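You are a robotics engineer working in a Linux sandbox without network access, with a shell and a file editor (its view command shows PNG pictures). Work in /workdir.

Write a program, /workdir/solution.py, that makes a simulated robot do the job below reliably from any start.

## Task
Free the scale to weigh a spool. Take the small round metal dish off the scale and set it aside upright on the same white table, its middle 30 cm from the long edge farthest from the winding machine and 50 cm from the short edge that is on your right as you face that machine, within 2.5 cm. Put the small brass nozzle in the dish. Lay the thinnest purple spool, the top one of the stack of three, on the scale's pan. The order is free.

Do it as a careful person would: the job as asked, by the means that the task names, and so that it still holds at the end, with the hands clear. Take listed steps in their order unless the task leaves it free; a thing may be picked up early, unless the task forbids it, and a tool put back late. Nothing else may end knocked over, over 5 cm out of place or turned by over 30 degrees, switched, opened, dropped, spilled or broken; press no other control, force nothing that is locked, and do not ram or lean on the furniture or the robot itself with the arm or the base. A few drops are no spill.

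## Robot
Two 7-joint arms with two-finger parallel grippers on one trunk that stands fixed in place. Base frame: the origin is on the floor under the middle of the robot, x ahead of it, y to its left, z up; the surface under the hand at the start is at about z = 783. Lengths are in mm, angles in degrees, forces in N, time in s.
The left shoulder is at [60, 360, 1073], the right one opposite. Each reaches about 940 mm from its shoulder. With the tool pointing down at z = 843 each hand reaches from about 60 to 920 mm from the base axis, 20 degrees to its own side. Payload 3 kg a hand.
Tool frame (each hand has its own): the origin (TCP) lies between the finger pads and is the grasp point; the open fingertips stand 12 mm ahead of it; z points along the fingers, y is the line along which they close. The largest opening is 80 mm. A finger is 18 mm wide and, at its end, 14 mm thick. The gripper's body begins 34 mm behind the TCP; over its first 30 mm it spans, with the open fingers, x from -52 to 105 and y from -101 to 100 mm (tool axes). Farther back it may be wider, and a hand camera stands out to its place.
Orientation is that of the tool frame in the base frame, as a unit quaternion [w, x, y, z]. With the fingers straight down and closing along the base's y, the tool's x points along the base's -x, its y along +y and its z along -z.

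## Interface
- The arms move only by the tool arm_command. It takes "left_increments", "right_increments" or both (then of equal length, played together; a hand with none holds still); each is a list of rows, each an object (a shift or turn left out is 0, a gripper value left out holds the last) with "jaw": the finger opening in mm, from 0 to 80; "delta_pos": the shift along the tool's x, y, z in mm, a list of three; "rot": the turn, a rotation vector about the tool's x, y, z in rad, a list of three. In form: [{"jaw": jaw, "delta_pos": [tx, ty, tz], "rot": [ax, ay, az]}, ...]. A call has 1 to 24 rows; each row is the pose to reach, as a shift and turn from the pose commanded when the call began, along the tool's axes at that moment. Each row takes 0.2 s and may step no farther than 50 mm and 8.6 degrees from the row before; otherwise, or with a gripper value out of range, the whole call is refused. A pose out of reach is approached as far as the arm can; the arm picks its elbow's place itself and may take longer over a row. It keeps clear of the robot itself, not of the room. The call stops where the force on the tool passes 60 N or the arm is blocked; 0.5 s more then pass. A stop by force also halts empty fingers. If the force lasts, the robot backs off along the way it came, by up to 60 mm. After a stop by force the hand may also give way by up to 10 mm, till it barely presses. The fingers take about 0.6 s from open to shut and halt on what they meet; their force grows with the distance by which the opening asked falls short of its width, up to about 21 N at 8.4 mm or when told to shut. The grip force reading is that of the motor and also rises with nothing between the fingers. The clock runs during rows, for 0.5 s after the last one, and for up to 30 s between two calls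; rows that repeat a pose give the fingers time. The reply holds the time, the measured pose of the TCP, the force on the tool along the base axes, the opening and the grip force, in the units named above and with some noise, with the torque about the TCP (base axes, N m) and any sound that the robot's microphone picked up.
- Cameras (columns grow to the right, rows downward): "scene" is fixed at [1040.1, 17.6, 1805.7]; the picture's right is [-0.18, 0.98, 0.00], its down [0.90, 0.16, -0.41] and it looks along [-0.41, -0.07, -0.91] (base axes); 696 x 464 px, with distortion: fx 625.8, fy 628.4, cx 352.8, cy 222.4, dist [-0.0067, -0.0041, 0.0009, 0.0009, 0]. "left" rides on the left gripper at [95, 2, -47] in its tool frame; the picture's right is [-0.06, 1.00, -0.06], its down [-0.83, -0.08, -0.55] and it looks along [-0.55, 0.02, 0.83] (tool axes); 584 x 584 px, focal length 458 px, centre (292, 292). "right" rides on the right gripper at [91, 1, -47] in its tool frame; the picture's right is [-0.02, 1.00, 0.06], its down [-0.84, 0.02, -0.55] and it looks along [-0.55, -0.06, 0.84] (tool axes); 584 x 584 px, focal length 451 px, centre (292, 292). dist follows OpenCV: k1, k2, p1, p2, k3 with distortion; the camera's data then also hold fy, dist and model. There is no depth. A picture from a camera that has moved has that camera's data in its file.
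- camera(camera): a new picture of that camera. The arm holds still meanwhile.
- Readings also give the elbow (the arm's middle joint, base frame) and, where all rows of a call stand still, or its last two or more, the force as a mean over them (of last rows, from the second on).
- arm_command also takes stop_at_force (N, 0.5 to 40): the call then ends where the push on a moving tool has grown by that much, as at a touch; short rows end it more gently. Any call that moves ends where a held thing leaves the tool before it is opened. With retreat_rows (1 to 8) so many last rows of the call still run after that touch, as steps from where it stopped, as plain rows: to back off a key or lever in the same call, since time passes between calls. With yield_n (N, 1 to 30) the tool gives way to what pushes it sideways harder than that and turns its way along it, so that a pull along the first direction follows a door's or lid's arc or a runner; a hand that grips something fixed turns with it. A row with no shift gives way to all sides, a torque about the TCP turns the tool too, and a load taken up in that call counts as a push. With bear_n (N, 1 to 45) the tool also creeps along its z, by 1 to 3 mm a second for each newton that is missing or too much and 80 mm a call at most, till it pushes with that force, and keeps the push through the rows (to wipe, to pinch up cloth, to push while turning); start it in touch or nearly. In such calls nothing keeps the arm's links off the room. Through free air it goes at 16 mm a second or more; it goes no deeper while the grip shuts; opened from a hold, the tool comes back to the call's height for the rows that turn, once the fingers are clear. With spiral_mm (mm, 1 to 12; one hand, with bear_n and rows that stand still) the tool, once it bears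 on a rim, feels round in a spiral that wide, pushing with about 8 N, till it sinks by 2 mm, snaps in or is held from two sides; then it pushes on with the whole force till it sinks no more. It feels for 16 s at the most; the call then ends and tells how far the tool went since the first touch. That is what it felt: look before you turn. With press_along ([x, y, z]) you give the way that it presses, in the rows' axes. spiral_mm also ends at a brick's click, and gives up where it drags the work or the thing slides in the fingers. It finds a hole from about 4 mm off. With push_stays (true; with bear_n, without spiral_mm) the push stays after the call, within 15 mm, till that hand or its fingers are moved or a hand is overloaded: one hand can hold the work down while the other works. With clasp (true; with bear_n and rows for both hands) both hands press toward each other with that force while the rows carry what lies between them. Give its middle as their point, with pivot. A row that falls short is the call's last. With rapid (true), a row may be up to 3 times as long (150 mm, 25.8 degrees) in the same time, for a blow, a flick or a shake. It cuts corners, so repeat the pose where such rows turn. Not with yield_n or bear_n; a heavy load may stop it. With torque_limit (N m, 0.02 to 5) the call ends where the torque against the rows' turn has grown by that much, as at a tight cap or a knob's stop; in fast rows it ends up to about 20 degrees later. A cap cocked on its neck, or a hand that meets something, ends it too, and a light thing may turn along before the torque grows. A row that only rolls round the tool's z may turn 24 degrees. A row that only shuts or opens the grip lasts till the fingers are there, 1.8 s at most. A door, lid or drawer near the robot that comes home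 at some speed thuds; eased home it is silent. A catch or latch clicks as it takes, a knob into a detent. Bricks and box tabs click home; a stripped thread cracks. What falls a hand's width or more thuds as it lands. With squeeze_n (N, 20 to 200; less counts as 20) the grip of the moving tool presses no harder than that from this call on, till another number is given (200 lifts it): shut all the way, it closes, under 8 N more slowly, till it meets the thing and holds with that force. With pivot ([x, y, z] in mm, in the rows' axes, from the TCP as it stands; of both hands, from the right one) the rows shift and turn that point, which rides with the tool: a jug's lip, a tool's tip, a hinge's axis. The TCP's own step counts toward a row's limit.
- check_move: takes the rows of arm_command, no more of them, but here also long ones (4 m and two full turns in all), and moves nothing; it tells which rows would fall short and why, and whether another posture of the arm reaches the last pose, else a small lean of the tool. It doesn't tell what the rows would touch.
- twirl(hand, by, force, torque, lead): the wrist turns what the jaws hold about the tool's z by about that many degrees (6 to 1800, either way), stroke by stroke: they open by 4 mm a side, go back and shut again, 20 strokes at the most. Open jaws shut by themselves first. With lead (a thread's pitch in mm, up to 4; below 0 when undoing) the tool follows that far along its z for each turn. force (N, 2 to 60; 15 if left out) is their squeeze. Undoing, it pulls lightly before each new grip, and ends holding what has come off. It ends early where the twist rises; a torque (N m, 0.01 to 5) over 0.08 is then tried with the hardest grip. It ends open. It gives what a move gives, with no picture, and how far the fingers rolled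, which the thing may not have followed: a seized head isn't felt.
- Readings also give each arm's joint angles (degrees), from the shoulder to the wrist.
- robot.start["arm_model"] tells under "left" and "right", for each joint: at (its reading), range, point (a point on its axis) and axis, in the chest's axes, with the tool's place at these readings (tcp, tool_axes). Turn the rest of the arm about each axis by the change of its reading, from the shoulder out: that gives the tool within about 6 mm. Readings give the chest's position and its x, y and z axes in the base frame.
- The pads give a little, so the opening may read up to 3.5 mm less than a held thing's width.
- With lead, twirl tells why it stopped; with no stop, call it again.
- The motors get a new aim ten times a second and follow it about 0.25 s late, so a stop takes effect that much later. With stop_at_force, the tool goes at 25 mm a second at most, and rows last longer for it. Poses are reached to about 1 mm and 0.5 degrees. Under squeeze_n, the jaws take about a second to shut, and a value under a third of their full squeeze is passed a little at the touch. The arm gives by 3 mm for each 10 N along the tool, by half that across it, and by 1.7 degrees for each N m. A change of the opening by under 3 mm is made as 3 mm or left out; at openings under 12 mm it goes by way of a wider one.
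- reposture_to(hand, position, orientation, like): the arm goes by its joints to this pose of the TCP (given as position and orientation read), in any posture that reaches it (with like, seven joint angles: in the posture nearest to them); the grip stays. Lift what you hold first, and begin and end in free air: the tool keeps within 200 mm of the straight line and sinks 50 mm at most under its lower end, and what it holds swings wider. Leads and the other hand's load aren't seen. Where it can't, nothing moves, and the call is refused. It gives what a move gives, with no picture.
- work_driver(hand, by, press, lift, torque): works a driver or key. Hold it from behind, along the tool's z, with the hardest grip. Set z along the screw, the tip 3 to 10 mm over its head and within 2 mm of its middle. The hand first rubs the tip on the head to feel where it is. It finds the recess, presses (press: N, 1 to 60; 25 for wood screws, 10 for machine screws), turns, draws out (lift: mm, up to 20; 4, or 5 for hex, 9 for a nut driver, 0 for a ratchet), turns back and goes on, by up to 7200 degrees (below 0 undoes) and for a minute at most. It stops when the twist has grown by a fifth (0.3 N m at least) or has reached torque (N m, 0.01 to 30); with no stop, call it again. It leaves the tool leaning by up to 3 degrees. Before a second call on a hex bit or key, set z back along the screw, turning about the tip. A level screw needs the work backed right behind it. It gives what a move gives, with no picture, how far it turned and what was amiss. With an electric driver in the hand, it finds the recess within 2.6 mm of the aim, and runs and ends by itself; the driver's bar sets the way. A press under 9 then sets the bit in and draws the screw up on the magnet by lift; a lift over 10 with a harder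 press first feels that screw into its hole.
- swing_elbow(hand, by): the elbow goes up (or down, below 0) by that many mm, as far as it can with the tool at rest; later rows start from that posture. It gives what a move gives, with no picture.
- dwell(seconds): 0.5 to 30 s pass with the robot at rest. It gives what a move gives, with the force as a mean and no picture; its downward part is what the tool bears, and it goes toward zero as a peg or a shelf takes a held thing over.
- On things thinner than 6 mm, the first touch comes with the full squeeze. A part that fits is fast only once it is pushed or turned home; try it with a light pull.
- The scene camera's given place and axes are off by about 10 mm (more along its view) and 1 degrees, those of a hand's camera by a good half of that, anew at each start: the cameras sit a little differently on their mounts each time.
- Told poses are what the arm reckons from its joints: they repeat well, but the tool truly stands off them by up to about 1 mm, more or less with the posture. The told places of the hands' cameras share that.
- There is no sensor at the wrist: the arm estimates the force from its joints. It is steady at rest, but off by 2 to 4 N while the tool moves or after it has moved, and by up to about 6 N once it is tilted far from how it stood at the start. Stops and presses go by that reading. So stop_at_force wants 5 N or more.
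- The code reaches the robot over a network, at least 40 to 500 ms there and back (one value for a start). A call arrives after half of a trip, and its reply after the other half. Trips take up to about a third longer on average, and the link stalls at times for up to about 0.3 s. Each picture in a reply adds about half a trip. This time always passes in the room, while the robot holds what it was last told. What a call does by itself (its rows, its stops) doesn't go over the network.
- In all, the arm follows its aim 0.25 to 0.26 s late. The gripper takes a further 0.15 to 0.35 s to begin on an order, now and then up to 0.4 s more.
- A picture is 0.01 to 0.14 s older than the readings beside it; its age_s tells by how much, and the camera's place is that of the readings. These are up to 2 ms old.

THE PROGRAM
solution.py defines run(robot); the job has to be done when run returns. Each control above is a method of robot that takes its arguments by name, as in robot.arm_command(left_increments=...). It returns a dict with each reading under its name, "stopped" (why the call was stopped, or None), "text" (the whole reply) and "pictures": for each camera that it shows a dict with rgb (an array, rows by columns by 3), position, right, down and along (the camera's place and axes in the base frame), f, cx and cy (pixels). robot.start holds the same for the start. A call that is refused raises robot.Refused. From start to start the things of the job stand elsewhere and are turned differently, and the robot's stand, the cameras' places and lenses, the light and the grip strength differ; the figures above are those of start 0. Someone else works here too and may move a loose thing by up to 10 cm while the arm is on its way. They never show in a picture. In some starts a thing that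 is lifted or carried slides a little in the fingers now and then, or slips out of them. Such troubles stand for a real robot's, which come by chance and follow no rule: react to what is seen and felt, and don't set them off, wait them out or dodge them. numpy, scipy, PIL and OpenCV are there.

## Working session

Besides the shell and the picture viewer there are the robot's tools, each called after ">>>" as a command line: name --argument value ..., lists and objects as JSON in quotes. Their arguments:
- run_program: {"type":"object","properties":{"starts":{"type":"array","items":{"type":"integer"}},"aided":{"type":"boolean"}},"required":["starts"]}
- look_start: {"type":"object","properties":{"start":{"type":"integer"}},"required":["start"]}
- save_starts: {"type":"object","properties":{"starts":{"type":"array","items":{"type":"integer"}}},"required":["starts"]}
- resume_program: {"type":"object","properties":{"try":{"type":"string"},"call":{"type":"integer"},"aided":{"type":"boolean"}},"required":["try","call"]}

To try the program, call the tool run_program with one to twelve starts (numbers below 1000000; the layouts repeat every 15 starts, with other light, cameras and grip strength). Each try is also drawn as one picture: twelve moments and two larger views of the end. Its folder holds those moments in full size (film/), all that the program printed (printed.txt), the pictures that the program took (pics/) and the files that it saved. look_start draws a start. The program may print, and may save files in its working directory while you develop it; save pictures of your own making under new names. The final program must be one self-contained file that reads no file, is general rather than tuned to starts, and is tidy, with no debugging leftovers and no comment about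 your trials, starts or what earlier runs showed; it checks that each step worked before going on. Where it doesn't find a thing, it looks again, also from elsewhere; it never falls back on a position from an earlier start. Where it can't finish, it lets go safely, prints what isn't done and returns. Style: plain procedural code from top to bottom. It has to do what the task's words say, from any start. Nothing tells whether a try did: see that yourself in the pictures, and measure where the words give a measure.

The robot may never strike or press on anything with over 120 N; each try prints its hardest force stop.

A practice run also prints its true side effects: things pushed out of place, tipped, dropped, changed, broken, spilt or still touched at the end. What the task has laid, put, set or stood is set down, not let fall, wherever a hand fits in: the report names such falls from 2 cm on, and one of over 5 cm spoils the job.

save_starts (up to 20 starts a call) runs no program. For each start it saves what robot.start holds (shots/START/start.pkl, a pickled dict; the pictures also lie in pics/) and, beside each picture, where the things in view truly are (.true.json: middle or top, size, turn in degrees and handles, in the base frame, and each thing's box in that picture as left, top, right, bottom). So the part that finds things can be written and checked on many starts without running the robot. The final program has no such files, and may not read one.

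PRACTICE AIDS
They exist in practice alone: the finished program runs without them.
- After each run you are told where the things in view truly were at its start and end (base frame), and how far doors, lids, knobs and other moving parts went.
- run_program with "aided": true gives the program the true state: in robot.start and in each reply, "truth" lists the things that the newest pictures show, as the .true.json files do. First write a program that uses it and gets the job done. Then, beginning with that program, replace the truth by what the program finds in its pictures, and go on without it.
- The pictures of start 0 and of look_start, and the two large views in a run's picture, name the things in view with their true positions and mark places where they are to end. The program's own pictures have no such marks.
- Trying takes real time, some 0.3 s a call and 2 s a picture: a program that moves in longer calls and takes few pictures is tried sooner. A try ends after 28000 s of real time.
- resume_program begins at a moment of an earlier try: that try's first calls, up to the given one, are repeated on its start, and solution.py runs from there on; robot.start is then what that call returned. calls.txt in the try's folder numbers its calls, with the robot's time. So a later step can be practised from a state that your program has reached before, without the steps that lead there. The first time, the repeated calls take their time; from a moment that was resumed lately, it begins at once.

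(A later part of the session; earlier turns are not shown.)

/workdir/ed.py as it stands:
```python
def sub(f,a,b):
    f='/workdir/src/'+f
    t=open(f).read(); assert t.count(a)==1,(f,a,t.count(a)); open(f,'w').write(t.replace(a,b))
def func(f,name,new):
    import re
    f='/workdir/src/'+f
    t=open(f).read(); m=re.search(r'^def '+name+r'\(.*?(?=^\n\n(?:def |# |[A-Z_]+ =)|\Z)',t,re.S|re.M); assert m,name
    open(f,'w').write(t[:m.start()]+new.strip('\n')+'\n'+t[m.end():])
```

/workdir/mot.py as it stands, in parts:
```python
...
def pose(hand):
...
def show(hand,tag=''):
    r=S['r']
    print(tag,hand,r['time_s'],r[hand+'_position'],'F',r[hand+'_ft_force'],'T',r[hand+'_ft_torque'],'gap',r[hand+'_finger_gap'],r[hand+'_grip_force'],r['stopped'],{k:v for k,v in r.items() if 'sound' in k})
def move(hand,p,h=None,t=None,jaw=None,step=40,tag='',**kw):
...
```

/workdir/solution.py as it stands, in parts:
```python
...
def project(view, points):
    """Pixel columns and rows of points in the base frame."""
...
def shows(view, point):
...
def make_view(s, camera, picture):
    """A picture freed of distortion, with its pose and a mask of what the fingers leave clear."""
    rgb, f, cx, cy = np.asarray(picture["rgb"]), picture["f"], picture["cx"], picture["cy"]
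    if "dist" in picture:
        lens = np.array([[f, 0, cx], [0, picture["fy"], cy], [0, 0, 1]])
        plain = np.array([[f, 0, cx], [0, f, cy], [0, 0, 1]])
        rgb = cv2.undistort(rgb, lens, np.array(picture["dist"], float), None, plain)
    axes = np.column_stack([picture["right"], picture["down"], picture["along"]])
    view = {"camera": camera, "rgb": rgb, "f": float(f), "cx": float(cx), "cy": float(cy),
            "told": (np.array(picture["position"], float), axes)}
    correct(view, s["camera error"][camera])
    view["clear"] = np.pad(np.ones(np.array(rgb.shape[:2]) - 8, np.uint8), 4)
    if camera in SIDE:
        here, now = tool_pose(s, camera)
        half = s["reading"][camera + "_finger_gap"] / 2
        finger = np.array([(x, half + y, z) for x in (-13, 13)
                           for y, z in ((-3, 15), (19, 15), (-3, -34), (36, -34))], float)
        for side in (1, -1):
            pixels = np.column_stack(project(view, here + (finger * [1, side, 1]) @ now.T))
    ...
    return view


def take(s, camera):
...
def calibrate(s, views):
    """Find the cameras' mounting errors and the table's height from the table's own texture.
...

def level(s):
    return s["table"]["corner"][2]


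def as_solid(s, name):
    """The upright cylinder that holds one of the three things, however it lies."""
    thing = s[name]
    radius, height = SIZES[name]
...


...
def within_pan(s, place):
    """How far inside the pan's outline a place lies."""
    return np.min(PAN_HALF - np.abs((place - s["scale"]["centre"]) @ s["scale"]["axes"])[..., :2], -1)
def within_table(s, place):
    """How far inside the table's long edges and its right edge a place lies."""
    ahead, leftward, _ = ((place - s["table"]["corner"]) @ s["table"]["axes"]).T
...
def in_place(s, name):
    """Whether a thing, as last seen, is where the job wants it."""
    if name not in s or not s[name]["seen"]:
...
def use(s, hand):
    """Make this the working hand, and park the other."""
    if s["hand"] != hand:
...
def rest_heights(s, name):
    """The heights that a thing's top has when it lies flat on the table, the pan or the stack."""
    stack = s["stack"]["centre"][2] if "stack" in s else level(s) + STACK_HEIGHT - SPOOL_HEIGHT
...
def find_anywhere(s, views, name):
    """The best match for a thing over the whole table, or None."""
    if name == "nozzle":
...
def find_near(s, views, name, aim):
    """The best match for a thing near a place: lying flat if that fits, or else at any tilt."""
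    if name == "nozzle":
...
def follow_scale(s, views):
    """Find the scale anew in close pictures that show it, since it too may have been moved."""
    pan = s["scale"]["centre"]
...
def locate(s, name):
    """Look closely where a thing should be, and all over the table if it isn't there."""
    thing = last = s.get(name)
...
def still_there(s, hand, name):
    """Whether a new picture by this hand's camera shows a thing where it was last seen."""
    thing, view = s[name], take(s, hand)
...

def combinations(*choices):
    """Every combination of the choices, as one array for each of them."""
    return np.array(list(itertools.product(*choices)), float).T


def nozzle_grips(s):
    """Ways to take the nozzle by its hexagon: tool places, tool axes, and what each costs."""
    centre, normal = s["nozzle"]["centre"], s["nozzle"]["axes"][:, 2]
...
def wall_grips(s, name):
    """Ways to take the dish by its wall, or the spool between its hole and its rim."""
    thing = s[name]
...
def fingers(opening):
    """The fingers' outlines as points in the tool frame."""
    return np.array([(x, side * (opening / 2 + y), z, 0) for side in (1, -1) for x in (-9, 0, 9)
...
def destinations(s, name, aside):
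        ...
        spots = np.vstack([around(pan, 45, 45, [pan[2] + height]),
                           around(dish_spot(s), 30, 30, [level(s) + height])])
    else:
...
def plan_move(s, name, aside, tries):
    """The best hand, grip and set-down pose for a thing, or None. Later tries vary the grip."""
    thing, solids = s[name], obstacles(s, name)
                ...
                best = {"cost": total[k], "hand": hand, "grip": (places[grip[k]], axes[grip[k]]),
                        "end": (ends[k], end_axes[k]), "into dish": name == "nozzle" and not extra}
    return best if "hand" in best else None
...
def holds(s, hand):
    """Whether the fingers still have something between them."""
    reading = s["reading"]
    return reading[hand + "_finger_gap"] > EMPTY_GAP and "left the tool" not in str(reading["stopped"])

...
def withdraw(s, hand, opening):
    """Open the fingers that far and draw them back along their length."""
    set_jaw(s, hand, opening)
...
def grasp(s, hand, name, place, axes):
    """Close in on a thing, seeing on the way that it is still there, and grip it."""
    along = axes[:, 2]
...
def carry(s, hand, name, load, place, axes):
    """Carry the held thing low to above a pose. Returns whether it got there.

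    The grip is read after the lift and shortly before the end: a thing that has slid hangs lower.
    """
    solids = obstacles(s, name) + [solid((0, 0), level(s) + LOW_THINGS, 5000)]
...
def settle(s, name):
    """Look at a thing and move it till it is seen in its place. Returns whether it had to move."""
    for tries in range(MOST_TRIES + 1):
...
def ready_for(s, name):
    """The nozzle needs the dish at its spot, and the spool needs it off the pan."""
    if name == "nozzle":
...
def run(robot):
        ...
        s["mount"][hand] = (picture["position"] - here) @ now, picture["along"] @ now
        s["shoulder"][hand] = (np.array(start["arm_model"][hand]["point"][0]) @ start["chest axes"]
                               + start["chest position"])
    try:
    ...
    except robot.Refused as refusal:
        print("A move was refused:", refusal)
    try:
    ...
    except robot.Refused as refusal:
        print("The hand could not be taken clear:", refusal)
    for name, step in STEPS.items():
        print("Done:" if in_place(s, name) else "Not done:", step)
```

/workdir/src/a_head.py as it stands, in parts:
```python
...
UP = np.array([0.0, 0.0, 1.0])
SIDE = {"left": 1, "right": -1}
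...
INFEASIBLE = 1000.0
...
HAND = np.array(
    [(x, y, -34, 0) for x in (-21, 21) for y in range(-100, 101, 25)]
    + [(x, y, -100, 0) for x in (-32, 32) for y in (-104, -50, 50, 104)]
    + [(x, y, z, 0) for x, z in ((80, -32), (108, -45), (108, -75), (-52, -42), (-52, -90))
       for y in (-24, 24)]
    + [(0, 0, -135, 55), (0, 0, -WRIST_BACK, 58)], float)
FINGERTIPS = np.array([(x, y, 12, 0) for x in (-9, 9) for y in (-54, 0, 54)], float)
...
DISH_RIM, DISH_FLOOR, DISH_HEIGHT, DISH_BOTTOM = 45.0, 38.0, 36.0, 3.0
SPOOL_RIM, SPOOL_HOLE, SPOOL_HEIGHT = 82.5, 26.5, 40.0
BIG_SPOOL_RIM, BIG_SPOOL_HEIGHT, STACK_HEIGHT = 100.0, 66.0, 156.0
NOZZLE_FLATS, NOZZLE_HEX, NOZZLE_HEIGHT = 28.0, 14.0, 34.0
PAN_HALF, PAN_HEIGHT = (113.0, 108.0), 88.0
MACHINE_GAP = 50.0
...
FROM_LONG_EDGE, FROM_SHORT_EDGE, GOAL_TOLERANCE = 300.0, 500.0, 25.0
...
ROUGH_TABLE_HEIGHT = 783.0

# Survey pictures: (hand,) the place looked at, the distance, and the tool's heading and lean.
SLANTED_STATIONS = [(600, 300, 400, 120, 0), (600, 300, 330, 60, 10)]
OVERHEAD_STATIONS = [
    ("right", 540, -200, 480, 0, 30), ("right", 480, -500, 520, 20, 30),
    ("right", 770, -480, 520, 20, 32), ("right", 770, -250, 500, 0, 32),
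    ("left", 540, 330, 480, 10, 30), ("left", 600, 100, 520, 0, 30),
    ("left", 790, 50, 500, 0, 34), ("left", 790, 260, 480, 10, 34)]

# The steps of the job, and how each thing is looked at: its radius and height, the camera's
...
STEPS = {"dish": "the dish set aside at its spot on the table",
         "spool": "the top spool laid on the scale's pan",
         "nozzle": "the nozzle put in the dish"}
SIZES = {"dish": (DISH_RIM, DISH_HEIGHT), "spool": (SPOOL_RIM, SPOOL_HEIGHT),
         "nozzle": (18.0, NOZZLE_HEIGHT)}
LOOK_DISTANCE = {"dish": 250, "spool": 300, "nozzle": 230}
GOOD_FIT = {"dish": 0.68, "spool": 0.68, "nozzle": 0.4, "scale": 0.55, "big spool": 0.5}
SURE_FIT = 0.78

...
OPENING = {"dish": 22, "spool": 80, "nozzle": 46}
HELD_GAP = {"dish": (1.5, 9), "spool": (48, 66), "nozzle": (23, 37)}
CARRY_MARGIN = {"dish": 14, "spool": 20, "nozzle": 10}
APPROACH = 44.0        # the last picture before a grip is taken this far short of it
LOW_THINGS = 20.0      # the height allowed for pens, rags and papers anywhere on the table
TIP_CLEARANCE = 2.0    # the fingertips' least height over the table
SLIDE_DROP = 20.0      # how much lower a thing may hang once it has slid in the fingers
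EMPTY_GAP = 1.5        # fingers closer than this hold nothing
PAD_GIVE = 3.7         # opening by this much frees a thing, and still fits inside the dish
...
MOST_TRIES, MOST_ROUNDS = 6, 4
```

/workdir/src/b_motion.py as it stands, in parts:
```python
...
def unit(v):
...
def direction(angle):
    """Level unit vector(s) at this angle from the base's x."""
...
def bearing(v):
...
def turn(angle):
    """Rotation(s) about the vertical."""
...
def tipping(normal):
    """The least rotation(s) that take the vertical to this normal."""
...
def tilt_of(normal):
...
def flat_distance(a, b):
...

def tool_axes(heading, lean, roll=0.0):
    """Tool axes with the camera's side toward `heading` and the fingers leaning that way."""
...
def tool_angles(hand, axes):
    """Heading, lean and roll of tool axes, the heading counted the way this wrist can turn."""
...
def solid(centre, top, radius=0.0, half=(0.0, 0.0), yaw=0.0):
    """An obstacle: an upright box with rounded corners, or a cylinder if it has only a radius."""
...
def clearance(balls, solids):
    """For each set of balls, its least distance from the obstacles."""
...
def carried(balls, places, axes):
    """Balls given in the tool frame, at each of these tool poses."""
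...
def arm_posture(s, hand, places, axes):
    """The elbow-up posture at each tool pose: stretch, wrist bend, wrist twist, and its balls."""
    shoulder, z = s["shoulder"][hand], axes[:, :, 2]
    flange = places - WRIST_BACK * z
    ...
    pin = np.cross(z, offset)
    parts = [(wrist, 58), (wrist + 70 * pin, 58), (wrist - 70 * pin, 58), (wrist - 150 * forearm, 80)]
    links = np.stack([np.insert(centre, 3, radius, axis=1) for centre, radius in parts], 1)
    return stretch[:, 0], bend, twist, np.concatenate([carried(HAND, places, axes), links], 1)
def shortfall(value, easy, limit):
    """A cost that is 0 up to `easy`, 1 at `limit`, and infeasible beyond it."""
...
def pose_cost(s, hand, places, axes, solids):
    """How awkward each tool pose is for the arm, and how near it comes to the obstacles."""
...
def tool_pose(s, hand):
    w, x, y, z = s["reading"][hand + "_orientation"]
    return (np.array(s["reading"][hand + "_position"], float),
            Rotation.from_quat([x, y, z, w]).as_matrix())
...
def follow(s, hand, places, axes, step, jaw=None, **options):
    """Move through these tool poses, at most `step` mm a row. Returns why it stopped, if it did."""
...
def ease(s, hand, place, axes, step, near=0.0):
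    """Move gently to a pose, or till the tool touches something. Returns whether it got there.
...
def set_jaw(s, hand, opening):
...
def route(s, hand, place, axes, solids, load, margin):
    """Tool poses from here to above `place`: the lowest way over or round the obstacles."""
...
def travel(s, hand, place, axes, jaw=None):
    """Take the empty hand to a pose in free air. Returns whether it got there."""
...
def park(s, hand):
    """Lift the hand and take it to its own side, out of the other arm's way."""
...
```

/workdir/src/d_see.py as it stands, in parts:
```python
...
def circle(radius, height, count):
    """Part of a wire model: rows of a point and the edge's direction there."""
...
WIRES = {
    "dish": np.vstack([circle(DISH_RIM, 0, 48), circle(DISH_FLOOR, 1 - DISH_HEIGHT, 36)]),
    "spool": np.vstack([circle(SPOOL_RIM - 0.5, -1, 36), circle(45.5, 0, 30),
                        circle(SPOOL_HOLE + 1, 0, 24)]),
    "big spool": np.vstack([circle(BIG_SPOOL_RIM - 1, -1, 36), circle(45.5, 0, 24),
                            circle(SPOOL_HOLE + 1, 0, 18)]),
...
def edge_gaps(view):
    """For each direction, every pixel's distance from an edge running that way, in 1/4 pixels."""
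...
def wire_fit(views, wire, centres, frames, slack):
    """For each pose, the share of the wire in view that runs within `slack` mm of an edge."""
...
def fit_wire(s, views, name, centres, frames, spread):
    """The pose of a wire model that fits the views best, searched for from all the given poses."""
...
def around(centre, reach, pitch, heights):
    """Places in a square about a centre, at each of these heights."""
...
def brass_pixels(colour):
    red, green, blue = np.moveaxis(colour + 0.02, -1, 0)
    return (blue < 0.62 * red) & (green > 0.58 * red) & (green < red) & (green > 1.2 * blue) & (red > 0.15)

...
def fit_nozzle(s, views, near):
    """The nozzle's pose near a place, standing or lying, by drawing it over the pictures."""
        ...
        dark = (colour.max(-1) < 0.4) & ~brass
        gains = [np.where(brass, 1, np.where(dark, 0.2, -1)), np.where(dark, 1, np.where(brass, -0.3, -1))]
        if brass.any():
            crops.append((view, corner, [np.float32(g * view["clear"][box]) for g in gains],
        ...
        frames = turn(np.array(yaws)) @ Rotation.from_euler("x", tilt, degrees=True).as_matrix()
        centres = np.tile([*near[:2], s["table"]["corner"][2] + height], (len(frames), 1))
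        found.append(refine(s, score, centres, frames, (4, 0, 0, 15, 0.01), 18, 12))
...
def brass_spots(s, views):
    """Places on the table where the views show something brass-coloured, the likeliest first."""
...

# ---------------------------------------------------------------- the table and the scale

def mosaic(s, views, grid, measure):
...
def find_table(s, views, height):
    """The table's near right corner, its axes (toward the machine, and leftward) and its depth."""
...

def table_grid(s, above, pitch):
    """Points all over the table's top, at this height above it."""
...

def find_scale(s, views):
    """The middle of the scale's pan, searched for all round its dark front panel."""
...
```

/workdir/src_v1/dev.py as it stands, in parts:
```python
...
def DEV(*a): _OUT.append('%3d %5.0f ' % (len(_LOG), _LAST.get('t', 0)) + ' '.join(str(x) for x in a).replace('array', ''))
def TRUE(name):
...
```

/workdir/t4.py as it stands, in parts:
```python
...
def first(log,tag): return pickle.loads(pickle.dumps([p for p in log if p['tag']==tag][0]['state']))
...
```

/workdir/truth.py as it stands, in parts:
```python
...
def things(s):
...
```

```bash
cd /workdir && python3 - <<'E'
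from truth import *
import collections
D=collections.defaultdict(set)
for k in range(20):
    for t in things(k):
        if t['name'] in ('sample pan','brass nozzle','filament spool','counting scale pan','weighing table top') and 'size' in t: D[t['name']].add(tuple(t['size']))
for n,v in D.items(): print(n,sorted(v)[:8])
E
cat > src/e_look.py <<'E'


# ---------------------------------------------------------------- what stands where

def as_solid(s, name):
    """The upright cylinder that holds one of the three things, however it lies."""
    centre, normal = s[name]["centre"], s[name]["axes"][:, 2]
    radius, height = SIZES[name]
    if name == "nozzle":
        return solid(centre + 10 * normal, centre[2] + height - NOZZLE_HEX / 2, radius)
    top = centre[2] + radius * np.hypot(*normal[:2]) + height * max(-normal[2], 0)
    return solid(centre - height / 2 * normal, top, radius)


def obstacles(s, without=None):
    """All that is known to be in the way, the table first. Before the survey: the room over it."""
    if "scale" not in s:
        return [solid((0, 0), ROUGH_TABLE_HEIGHT + STACK_HEIGHT + 20, 5000)]
    table, pan = s["table"], s["scale"]["centre"]
    front, yaw = -s["scale"]["axes"][:, 1], bearing(s["scale"]["axes"][:, 0])
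    machine = table["corner"] + table["axes"][:, 0] * (table["depth"] + MACHINE_GAP + 500)
    solids = [solid((0, 0), level(s), 5000),
              solid(machine, np.inf, 0, (500, 3000), table["yaw"]),
              solid(pan, pan[2], 5, PAN_HALF, yaw),
              solid(pan + 135 * front, pan[2] - 15, 0, (118, 20), yaw),
              solid(pan + 170 * front, pan[2] - 36, 0, (118, 17), yaw)]
    if "stack" in s:
        stack = s["stack"]["centre"]
        solids += [solid(stack, stack[2], SPOOL_RIM + 10),
                   solid(stack, level(s) + BIG_SPOOL_HEIGHT, BIG_SPOOL_RIM + 18)]
    if "big spool" in s:
        big = s["big spool"]["centre"]
        solids.append(solid(big, big[2], BIG_SPOOL_RIM + 2))
    return solids + [as_solid(s, name) for name in SIZES if name in s and name != without]


def dish_spot(s):
    return s["table"]["corner"] + s["table"]["axes"] @ [FROM_LONG_EDGE, FROM_SHORT_EDGE, 0]


def within_pan(s, place):
    """How far inside the pan's outline a place lies."""
    local = (place - s["scale"]["centre"]) @ s["scale"]["axes"]
    return np.min(PAN_HALF - np.abs(local[..., :2]), -1)


def within_table(s, place):
    """How far inside the table's long edges and its right edge a place lies."""
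    ahead, leftward, _ = ((place - s["table"]["corner"]) @ s["table"]["axes"]).T
    return np.min([ahead, s["table"]["depth"] - ahead, leftward], 0)


def in_place(s, name):
    """Whether a thing, as last seen, is where the job wants it."""
    if name not in s or not s[name]["seen"]:
        return False
    centre, tilt = s[name]["centre"], tilt_of(s[name]["axes"][:, 2])
    if name == "dish":
        return (flat_distance(centre, dish_spot(s)) < GOAL_TOLERANCE - 10 and tilt < 5
                and abs(centre[2] - DISH_HEIGHT - level(s)) < 8)
    if name == "spool":
        return (within_pan(s, centre) > SPOOL_RIM and tilt < 5
                and abs(centre[2] - SPOOL_HEIGHT - s["scale"]["centre"][2]) < 10)
    return "dish" in s and flat_distance(centre, s["dish"]["centre"]) < DISH_FLOOR - 6


# ---------------------------------------------------------------- looking

def use(s, hand):
    """Make this the working hand, and park the other."""
    if s["hand"] != hand:
        park(s, s["hand"])
        s["hand"] = hand


def sweep(s, hand, stations, spread):
    """A hand's pictures from its stations; with `spread`, from that much higher and wider."""
    use(s, hand)
    lens, along = s["mount"][hand]
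    views = []
    for x, y, distance, heading, lean in stations:
        axes = tool_axes(SIDE[hand] * heading, lean)
        aim = np.array([x - spread / 2, SIDE[hand] * (y + spread), ROUGH_TABLE_HEIGHT])
        travel(s, hand, aim - axes @ (lens + (distance + spread) * along), axes, 80)
        views.append(take(s, hand))
    return views


def close_looks(s, aim, distance):
    """Two pictures of a place from above, taken side by side by the hand that gets there best."""
    askew, lean, nearer, higher = combinations(
        (0, 20, 40, 70), (20, 26, 32, 38, 44), (0, 30, 60, 100), (0, 25, 50, 80))
    solids, plans = obstacles(s), []
    for hand in SIDE:
        lens, along = s["mount"][hand]
        out = bearing(aim - s["shoulder"][hand])
        axes = tool_axes(out + SIDE[hand] * askew, lean)
        middle = aim - np.outer(nearer, direction(out)) + np.outer(higher, UP)
        pair = [middle - axes @ (lens + distance * (along + [0, y, 0])) for y in (-0.24, 0.24)]
        cost = np.max([pose_cost(s, hand, places, axes, solids)
                       + shortfall(clearance(carried(FINGERTIPS, places, axes), solids), 50, 22)
                       for places in pair], 0)
        cost += askew / 100 + np.abs(lean - 32) / 33 + (nearer + higher) / 50
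        k = cost.argmin()
        plans.append((cost[k] + 0.8 * (hand != s["hand"]), hand, [p[k] for p in pair], axes[k]))
    _, hand, places, axes = min(plans, key=lambda plan: plan[0])
    use(s, hand)
    views = []
    for place in places:
        travel(s, hand, place, axes, 80)
        views.append(take(s, hand))
    return views


def rest_heights(s, name):
    """The heights that a thing's top has when it lies flat on the table, the pan or the stack."""
    supports = [level(s), s["scale"]["centre"][2]]
    if name == "spool":
        supports.append(s["stack"]["centre"][2])
    return np.array(supports) + SIZES[name][1]


def find_anywhere(s, views, name):
    """The best match for a thing over the whole table, or None."""
    if name != "nozzle":
        return find_round(s, views, name, rest_heights(s, name) - level(s))
    found = [fit_nozzle(s, [view for view in views if shows(view, spot)], spot)
             for spot in brass_spots(s, views)]
    return max(found, key=lambda nozzle: nozzle["fit"], default=None)


def find_near(s, views, name, aim):
    """The best match for a thing near a place: lying flat if that fits, or else at any tilt."""
    if name == "nozzle":
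        return find_anywhere(s, views, name)
    tops, random = rest_heights(s, name), s["random"]
    flat = fit_wire(s, views, name, around(aim, 130, 5, tops), np.eye(3), (2.5, 3, 0, 0, 0.01))
    centres = random.normal(flat["centre"], 3, (3000, 3))
    normals = random.normal(UP, 0.1, (3000, 3))
    if flat["fit"] < SURE_FIT:
        anywhere = random.normal(aim, 55, (300000, 3))
        anywhere[:, 2] = random.uniform(level(s), tops.max() + 10, len(anywhere))
        centres = np.vstack([centres, anywhere])
        normals = np.vstack([normals, random.normal(0.9 * UP, 0.6, anywhere.shape)])
    tilted = fit_wire(s, views, name, centres, tipping(unit(normals)), (3, 4, 5, 0, 0.01))
    DEV("fits", name, flat["centre"], round(flat["fit"], 2), tilted["centre"], round(tilted["fit"], 2), round(tilt_of(tilted["axes"][:, 2])))
    if tilted["fit"] > flat["fit"] + 0.04 and tilt_of(tilted["axes"][:, 2]) > 6:
        return tilted
    nearest = tops[np.abs(tops - flat["centre"][2]).argmin()]
    if abs(nearest - flat["centre"][2]) < 7:
        flat["centre"][2] = (flat["centre"][2] + 2 * nearest) / 3
    return flat


def follow_scale(s, views):
    """Find the scale anew in close pictures that show it, since it too may have been moved."""
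    pan = s["scale"]["centre"]
    if all(shows(view, pan) for view in views):
        centres = around(pan, 110, 7, [pan[2]])
        frames = turn(np.arange(-30, 31, 3.0)) @ s["scale"]["axes"]
        scale = fit_wire(s, views, "scale", np.tile(centres, (len(frames), 1)),
                         np.repeat(frames, len(centres), 0), (3, 0, 0, 1.2, 0.005))
        DEV("scale", scale["centre"] - pan, round(scale["fit"], 2))
        if scale["fit"] > GOOD_FIT["scale"]:
            s["scale"] = scale


def locate(s, name):
    """Look closely where a thing should be, and all over the table if it isn't there."""
    guess = last = s.get(name)
    if last:
        last["seen"] = False
    for attempt in range(7):
        if guess is None or attempt in (3, 5):
            views = [view for hand in SIDE
                     for view in sweep(s, hand, OVERHEAD_STATIONS[hand], 12 * attempt)]
            guess = find_anywhere(s, views, name)
            if guess is None:
                continue
        aim = guess["centre"]
        wide = attempt in (1, 4, 6) and guess["fit"] < GOOD_FIT[name]
        views = close_looks(s, aim, LOOK_DISTANCE[name] + 90 * wide)
        follow_scale(s, views)
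        found = find_near(s, views, name, aim)
        DEV("locate", name, attempt, found and (found["centre"], round(found["fit"], 2), round(tilt_of(found["axes"][:, 2])), round(found["size"], 3)), TRUE(name))
        if found and found["fit"] > GOOD_FIT[name] and flat_distance(found["centre"], aim) < 40:
            # A thing that the nearing hand missed, but that has not moved, was only hidden from it.
            stayed = last is not None and flat_distance(found["centre"], last["centre"]) < 6
            s[name] = dict(found, seen=True, views=views, hidden=stayed and "missed" in last)
            return True
        guess = found if found and found["fit"] > 0.75 * GOOD_FIT[name] else dict(guess, fit=0)
    return False


def still_there(s, hand, name):
    """Whether a new picture by this hand's camera shows a thing where it was last seen."""
    thing, view = s[name], take(s, hand)
    if name == "nozzle":
        nozzle = fit_nozzle(s, [view], thing["centre"])
        DEV("still", name, round(nozzle["fit"], 2), nozzle["centre"] - thing["centre"], TRUE(name))
        there = nozzle["fit"] > 0.3 and flat_distance(nozzle["centre"], thing["centre"]) < 6
    else:
        frame = thing["axes"] * thing["size"]
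        DEV("still", name, round(wire_fit([view], WIRES[name], thing["centre"][None], frame[None], 4.5)[0], 2), thing["centre"], TRUE(name))
        there = wire_fit([view], WIRES[name], thing["centre"][None], frame[None], 4.5)[0] > 0.45
    if not there:
        thing["missed"] = True
    return there or thing["hidden"]


def read_survey(s, views, overhead):
    """Calibrate the cameras and find the table, the scale and the stack. Returns whether it did."""
    height = calibrate(s, views)
    if height is None:
        return False
    for hand in SIDE:
        pixels = np.vstack([v["rgb"][::4, ::4] for v in views if v["camera"] == hand])
        s["white"][hand] = np.median(pixels[pixels.min(-1) >= np.median(pixels.min(-1))], 0)
    s["table"] = find_table(s, overhead, height)
    if s["table"] is None:
        return False
    scale, spool = find_scale(s, overhead), find_round(s, overhead, "spool", [STACK_HEIGHT])
    DEV("survey", height, dish_spot(s), scale["centre"], round(scale["fit"], 2), spool["centre"], round(spool["fit"], 2))
    if min(scale["fit"], spool["fit"]) < SURVEY_FIT:
        return False
    s["scale"], s["spool"] = scale, dict(spool, seen=False)
    s["stack"] = {"centre": spool["centre"] - SPOOL_HEIGHT * UP}
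    big = find_round(s, overhead, "big spool", [BIG_SPOOL_HEIGHT])
    DEV("big", big["centre"], round(big["fit"], 2))
    if big["fit"] > SURVEY_FIT:
        s["big spool"] = big
    for name in ("dish", "nozzle"):
        thing = find_anywhere(s, overhead, name)
        DEV("first", name, thing and (thing["centre"], round(thing["fit"], 2)))
        if thing:
            s[name] = dict(thing, seen=False)
    return True


def survey(s):
    """Look the table over, again from farther off if need be. Returns whether it was made out."""
    views = [make_view(s, camera, picture) for camera, picture in s["reading"]["pictures"].items()]
    overhead = []
    for spread in (0, 60, 120):
        for hand in ("right", "left"):
            views += sweep(s, hand, SLANTED_STATIONS, spread)
            overhead += sweep(s, hand, OVERHEAD_STATIONS[hand], spread)
        if read_survey(s, views + overhead, overhead):
            return True
    return False
E
cat > src/f_task.py <<'E'


# ---------------------------------------------------------------- choosing a grip

def nozzle_grips(s):
    """Ways to take the nozzle by its hexagon: tool places, tool axes, and what each costs."""
    centre, frame = s["nozzle"]["centre"], s["nozzle"]["axes"]
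    askew, lean, short = combinations(range(0, 360, 15), range(-25, 56, 5), (4, 11))
    if tilt_of(frame[:, 2]) < 45:
        heading, cost = bearing(frame[:, 0]) + askew, 0.2 * (askew % 60 > 0)
    else:
        heading, cost = bearing(frame[:, 2]) + askew, 12 * np.sin(np.radians(askew)) ** 2
        cost += 30 * (np.abs(np.sin(np.radians(2 * askew))) > 0.6)
    axes = tool_axes(heading, lean)
    places = centre - short[:, None] * axes[:, :, 2]
    places[:, 2] = level(s) + TIP_CLEARANCE - (FINGERTIPS[:, :3] @ axes[:, 2].T).min(0)
    footprints = carried(fingers(OPENING["nozzle"] + 4) * [1.3, 1, 0, 0], places, axes)[..., :3]
    cost += 12 * clutter(s["nozzle"]["views"], footprints)
    return places, axes, cost + np.abs(lean - 5) / 30 + short / 20


def wall_grips(s, name):
    """Ways to take the dish by its wall, or the spool between its hole and its rim."""
    thing = s[name]
    if name == "dish":
        radius, taper = DISH_RIM - 0.5, (DISH_RIM - DISH_FLOOR) / DISH_HEIGHT
        depths, leans = (13, 8, 3), (-15, 0, 8, 16, 22, 28, 34, 40, 45, 50)
    else:
        radius, taper = (SPOOL_RIM + SPOOL_HOLE) / 2, 0.0
        depths, leans = (18, 9), range(-18, 25, 6)
    heading, side, lean, depth = combinations(range(0, 360, 15), (1, -1), leans, depths)
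    axes = tool_axes(heading, lean, -side * np.degrees(np.arctan(taper)))
    outward = side * (radius * thing["size"] - taper * depth)
    places = outward[:, None] * direction(heading + 90) - depth[:, None] * UP
    over_top = clearance(carried(HAND, places, axes), [solid((0, 0), 0, SIZES[name][0])])
    cost = np.abs(lean) / 30 + (depths[0] - depth) / 8 + shortfall(over_top, 8, 2)
    tipped = tipping(thing["axes"][:, 2])
    return thing["centre"] + places @ tipped.T, tipped @ axes, cost


def fingers(opening):
    """The fingers' outlines as points in the tool frame."""
    return np.array([(x, side * (opening / 2 + y), z, 0) for side in (1, -1) for x in (-9, 0, 9)
                     for y, z in ((0, 12), (7, 12), (14, 12), (20, -8), (25, -30))], float)


def clutter(views, points):
    """For each set of points, the share that the views don't show to be bare table."""
    bare, seen = 0, 0
    for view in views:
        column, row = (np.clip(p, 0, min(view["clear"].shape) - 1).astype(int)
                       for p in project(view, points))
        clear = view["clear"][row, column]
        bare, seen = bare + clear * (edge_gaps(view).min(0)[row, column] >= 20), seen + clear
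    return 1 - (bare / np.maximum(seen, 1)).mean(-1)


def free_spots(s):
    """Bare places on the table round the nozzle where it could stand for a while."""
    centre = s["nozzle"]["centre"]
    spots = around(centre, 120, 20, [centre[2]])
    room = clearance(np.insert(spots, 3, 0, axis=1)[:, None], obstacles(s, "nozzle")[1:])
    busy = clutter(s["nozzle"]["views"], spots[:, None] + around((0, 0), 30, 10, [0]))
    return spots[(room > 45) & (busy < 0.1) & (within_table(s, spots) > 50)
                 & (flat_distance(spots, dish_spot(s)) > 2 * DISH_RIM)]


def destinations(s, name, aside):
    """Where a thing's centre may go, each with a cost: its goal, or a nearer spot to regrip at."""
    centre, pan, height = s[name]["centre"], s["scale"]["centre"], SIZES[name][1]
    if name == "spool":
        return [(pan + height * UP - back * unit(pan * [1, 1, 0]), back / 8) for back in (0, 8, 16)]
    if name == "dish":
        goal = dish_spot(s) + height * UP
        spots = np.vstack([around(pan, 45, 45, [pan[2] + height]), around(goal, 30, 30, [goal[2]])])
    else:
        goal = np.array([*s["dish"]["centre"][:2], centre[2] + DISH_BOTTOM])
        spots = free_spots(s)
    reach = np.min([flat_distance([*spots, centre], joint) for joint in s["shoulder"].values()], 0)
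    nearest = [k for k in np.argsort(reach[:-1]) if aside or reach[k] < reach[-1] - 25][:4]
    detours = [(spots[k], 30 + reach[k] / 100) for k in nearest]
    return detours if aside else [(goal, 0)] + detours


def plan_move(s, name, tries, aside):
    """The best hand, grip and set-down pose for a thing, or None. Later tries vary the grip."""
    thing, solids, targets = s[name], obstacles(s, name), destinations(s, name, aside)
    places, axes, cost = nozzle_grips(s) if name == "nozzle" else wall_grips(s, name)
    cost += np.maximum(4 - clearance(carried(fingers(OPENING[name]), places, axes), solids[1:]), 0)
    cost += s["random"].uniform(0, 0.7 * tries, 12)[(bearing(axes[:, :, 0]) // 30).astype(int)]
    upright = np.eye(3) if name == "nozzle" else tipping(thing["axes"][:, 2]).T
    spins = turn(np.arange(0, 360, 15.0)) @ upright
    best = {"cost": INFEASIBLE}
    for hand in SIDE:
        taking = (cost + pose_cost(s, hand, places, axes, solids) + 0.5 * (hand != s["hand"])
                  + 0.3 * pose_cost(s, hand, places + 40 * UP, axes, solids))
        usable = np.argsort(taking)[:min(150, np.sum(taking < INFEASIBLE))]
        grip, spin = np.repeat(usable, len(spins)), np.tile(spins, (len(usable), 1, 1))
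        for target, extra in targets:
            if not len(usable) or extra > best["cost"]:
                continue
            ends = target + (spin @ (places[grip] - thing["centre"])[..., None])[..., 0]
            end_axes = spin @ axes[grip]
            swing = np.abs(tool_angles(hand, end_axes) - tool_angles(hand, axes[grip]))[:, 0]
            total = taking[grip] + extra + swing / 150
            into_dish = name == "nozzle" and extra == 0
            if into_dish:
                # Leaning fingers need more of the dish's width: centre them, and lean little.
                ends += 20 * end_axes[:, :, 2] * [1, 1, 0]
                total += 2 * shortfall(tilt_of(-end_axes[:, :, 2]), 8, 21)
            total += pose_cost(s, hand, ends, end_axes, solids)
            k = total.argmin()
            if total[k] < best["cost"]:
                best = {"cost": total[k], "hand": hand, "grip": (places[grip[k]], axes[grip[k]]),
                        "end": (ends[k], end_axes[k]), "into dish": into_dish}
    DEV("plan", name, round(best["cost"], 2), "hand" in best and (best["hand"], best["grip"][0], tool_angles(best["hand"], best["grip"][1]), best["end"][0], tool_angles(best["hand"], best["end"][1])))
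    return best if "hand" in best else None


# ---------------------------------------------------------------- taking and setting down

def finger_gap(s, hand):
    return s["reading"][hand + "_finger_gap"]


def holds(s, hand):
    """Whether the fingers still have something between them."""
    return finger_gap(s, hand) > EMPTY_GAP and "left the tool" not in str(s["reading"]["stopped"])


def grip_is_good(s, hand, name):
    return HELD_GAP[name][0] <= finger_gap(s, hand) <= HELD_GAP[name][1]


def withdraw(s, hand, opening):
    """Open the fingers that far and draw them back along their length."""
    set_jaw(s, hand, opening)
    s["holding"] = False
    here, now = tool_pose(s, hand)
    follow(s, hand, [here - 55 * now[:, 2]], [now], 7)


def grasp(s, hand, name, place, axes):
    """Close in on a thing, seeing on the way that it is still there, and grip it."""
    along = axes[:, 2]
    if not travel(s, hand, place - 70 * along, axes, OPENING[name]):
        return False
    if not (ease(s, hand, place - APPROACH * along, axes, 4) and still_there(s, hand, name)
            and ease(s, hand, place, axes, 4)):
        follow(s, hand, [place - 70 * along], [axes], 12)
        return False
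    set_jaw(s, hand, 0)
    DEV("gripped", name, s["reading"][hand + "_finger_gap"], s["reading"][hand + "_grip_force"])
    s["holding"] = grip_is_good(s, hand, name)
    if not s["holding"]:
        withdraw(s, hand, OPENING[name])
    return s["holding"]


def underside(s, name):
    """Points round the lowest part of a thing, from its centre."""
    radius, height = SIZES[name]
    if name == "nozzle":
        return circle(radius + 10, level(s) - s[name]["centre"][2], 8)[:, :3]
    rings = np.vstack([circle(radius, -height, 16), circle(radius / 2, -height, 16)])
    return rings[:, :3] @ s[name]["axes"].T


def carry(s, hand, name, load, place, axes):
    """Carry the held thing low to above a pose. Returns whether it got there.

    The grip is read after the lift and shortly before the end: a thing that has slid hangs lower.
    """
    solids = obstacles(s, name) + [solid((0, 0), level(s) + LOW_THINGS, 5000)]
    for short, step in ((np.inf, 6), (75, 16), (0, 16)):
        sunk = [0, 0, 0 if grip_is_good(s, hand, name) else SLIDE_DROP, 0]
        places, turns = route(s, hand, place, axes, solids, load + sunk, CARRY_MARGIN[name])
        count = max(np.sum(flat_distance(places, place) >= short), 1)
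        stopped = follow(s, hand, places[:count], turns[:count], step)
        DEV("carried", name, stopped and stopped[:60], s["reading"][hand + "_finger_gap"], tool_pose(s, hand)[0])
        if stopped or not holds(s, hand):
            return False
    return True


def lower(s, hand, place):
    """Let the held thing down toward a place till it bears on something."""
    here, axes = tool_pose(s, hand)
    if here[2] < place[2] + 12 or ease(s, hand, place + 8 * UP, axes, 3.5):
        ease(s, hand, place - 5 * UP, axes, 1.5, near=10)
    DEV("lowered", round(tool_pose(s, hand)[0][2] - place[2], 1), s["reading"][hand + "_ft_force"], s["reading"][hand + "_finger_gap"])


def move_thing(s, name, tries, aside=False):
    """One try at taking a thing that has just been located to its place, or out of the way."""
    plan = plan_move(s, name, tries, aside)
    if plan is None:
        return
    hand, end, thing = plan["hand"], plan["end"], s[name]
    use(s, hand)
    thing["seen"] = False
    if not grasp(s, hand, name, *plan["grip"]):
        return
    start, start_axes = tool_pose(s, hand)
    in_hand = (thing["centre"] - start) @ start_axes
    load = np.insert(in_hand + underside(s, name) @ start_axes, 3, 0, axis=1)
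    arrived = carry(s, hand, name, load, *end)
    if arrived and plan["into dish"] and not still_there(s, hand, "dish"):
        s["dish"]["seen"] = False
        end = start, start_axes
        arrived = carry(s, hand, name, load, *end)
    if arrived:
        lower(s, hand, end[0])
    elif holds(s, hand):
        here, now = tool_pose(s, hand)
        lowest = carried(load, here[None], now[None])[..., 2].min()
        lower(s, hand, here - (lowest - level(s)) * UP)
    here, now = tool_pose(s, hand)
    thing["centre"], thing["axes"] = here + now @ in_hand, now @ start_axes.T @ thing["axes"]
    withdraw(s, hand, finger_gap(s, hand) + PAD_GIVE if name == "nozzle" else OPENING[name])


# ---------------------------------------------------------------- the job

def ready_for(s, name):
    """The nozzle needs the dish at its spot, and the spool needs it off the pan."""
    if name == "spool":
        return "dish" in s and within_pan(s, s["dish"]["centre"]) < -DISH_RIM
    return name == "dish" or in_place(s, "dish")


def nozzle_in_the_way(s):
    """Whether the nozzle is seen to stand where the dish is to go."""
    near = "nozzle" in s and flat_distance(s["nozzle"]["centre"], dish_spot(s)) < DISH_RIM + 25
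    return near and locate(s, "nozzle") and not in_place(s, "nozzle")


def settle(s, name):
    """Look at a thing and move it till it is seen in its place. Returns whether it had to move."""
    tries = 0
    while ready_for(s, name) and locate(s, name) and not in_place(s, name) and tries < MOST_TRIES:
        if name == "dish" and nozzle_in_the_way(s):
            move_thing(s, "nozzle", tries, aside=True)
        else:
            move_thing(s, name, tries)
        tries += 1
    return tries > 0


def clear_hand(s):
    """Set down whatever the working hand still holds, and park it."""
    hand = s["hand"]
    if s["holding"]:
        lower(s, hand, np.array([*tool_pose(s, hand)[0][:2], level(s) + 15]))
        withdraw(s, hand, finger_gap(s, hand) + 2 * PAD_GIVE)
    park(s, hand)


def run(robot):
    start = robot.start
    s = {"robot": robot, "reading": start, "hand": "right", "holding": False, "white": {},
         "camera error": {camera: np.zeros(6) for camera in ("left", "right", "scene")},
         "random": np.random.default_rng(0), "shoulder": {}, "mount": {}}
    for hand in SIDE:
        here, now = tool_pose(s, hand)
        picture = start["pictures"][hand]
        s["mount"][hand] = (picture["position"] - here) @ now, picture["along"] @ now
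        s["shoulder"][hand] = (np.array(start["arm_model"][hand]["point"][0]) @ start["chest axes"]
                               + start["chest position"])
    try:
        if survey(s):
            # The job ends with a round that looks at all three things and has nothing to move.
            for _ in range(MOST_ROUNDS):
                moved = [settle(s, name) for name in STEPS]
                if not any(moved):
                    break
        else:
            print("The table, the scale or the stack of spools was not found.")
    except robot.Refused as refusal:
        print("A move was refused:", refusal)
    try:
        clear_hand(s)
    except robot.Refused as refusal:
        print("The hand could not be taken clear:", refusal)
    for name, step in STEPS.items():
        print("Done:" if in_place(s, name) else "Not done:", step)
E
python3 - <<'E'
from ed import *
sub('a_head.py','''# Survey pictures: (hand,) the place looked at, the distance, and the tool's heading and lean.
''','''# Survey pictures: the place looked at (ahead, and toward the hand's own side), the camera's
# distance from it, and the tool's heading and lean.
''')
sub('a_head.py','''OVERHEAD_STATIONS = [
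    ("right", 540, -200, 480, 0, 30), ("right", 480, -500, 520, 20, 30),
    ("right", 770, -480, 520, 20, 32), ("right", 770, -250, 500, 0, 32),
    ("left", 540, 330, 480, 10, 30), ("left", 600, 100, 520, 0, 30),
    ("left", 790, 50, 500, 0, 34), ("left", 790, 260, 480, 10, 34)]
''','''OVERHEAD_STATIONS = {
    "right": [(540, 200, 480, 0, 30), (480, 500, 520, 20, 30),
              (770, 480, 520, 20, 32), (770, 250, 500, 0, 32)],
    "left": [(540, 330, 480, 10, 30), (600, 100, 520, 0, 30),
             (790, 50, 500, 0, 34), (790, 260, 480, 10, 34)]}
''')
sub('a_head.py','''"scale": 0.55, "big spool": 0.5}
SURE_FIT = 0.78''','''"scale": 0.65}
SURVEY_FIT, SURE_FIT = 0.55, 0.78''')
sub('b_motion.py','''    parts = [(wrist, 58), (wrist + 70 * pin, 58), (wrist - 70 * pin, 58), (wrist - 150 * forearm, 80)]''','''    parts = [(wrist, 58), (wrist + 70 * pin, 58), (wrist - 70 * pin, 58),
             (wrist - 150 * forearm, 80)]''')
sub('b_motion.py','''def tool_axes(''','''def combinations(*choices):
    """Every combination of the choices, as one array for each of them."""
    return np.array(list(itertools.product(*choices)), float).T


def tool_axes(''')
sub('d_see.py','''    return (blue < 0.62 * red) & (green > 0.58 * red) & (green < red) & (green > 1.2 * blue) & (red > 0.15)''','''    yellow = (green > 0.58 * red) & (green < red) & (green > 1.2 * blue)
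    return yellow & (blue < 0.62 * red) & (red > 0.15)''')
sub('d_see.py','''np.where(dark, 0.2, -1)), np.where''','''np.where(dark, 0.2, -1)),
                 np.where''')
sub('d_see.py','s["table"]["corner"][2] + height','level(s) + height')
sub('d_see.py','''def table_grid(''','''def level(s):
    """The height of the table's top."""
    return s["table"]["corner"][2]


def table_grid(''')
sub('d_see.py','''def find_scale(''','''def find_round(s, views, name, heights):
    """The best match for a dish or spool lying flat, its top at one of these heights."""
    centres = np.vstack([table_grid(s, height, 6).reshape(-1, 3) for height in heights])
    return fit_wire(s, views, name, centres, np.eye(3), (3, 4, 0, 0, 0.01))


def find_scale(''')
sub('d_see.py','the table and the scale\n','the table and what is on it\n')
E
./build.sh final; awk 'length>100{print FILENAME":"FNR": "$0}' solution.py; python3 -m pyflakes solution.py 2>&1 | head; ./build.sh dev
```

```text
sample pan [(92.0, 90.0, 36.0)]
weighing table top [(1250.0, 570.0)]
brass nozzle [(32.0, 31.0, 34.0)]
filament spool [(164.0, 165.0, 40.0), (168.0, 169.0, 50.0), (198.0, 199.0, 66.0)]
counting scale pan [(220.0, 210.0)]
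1234 solution.py
python3.13: No module named pyflakes
1279 solution.py
```

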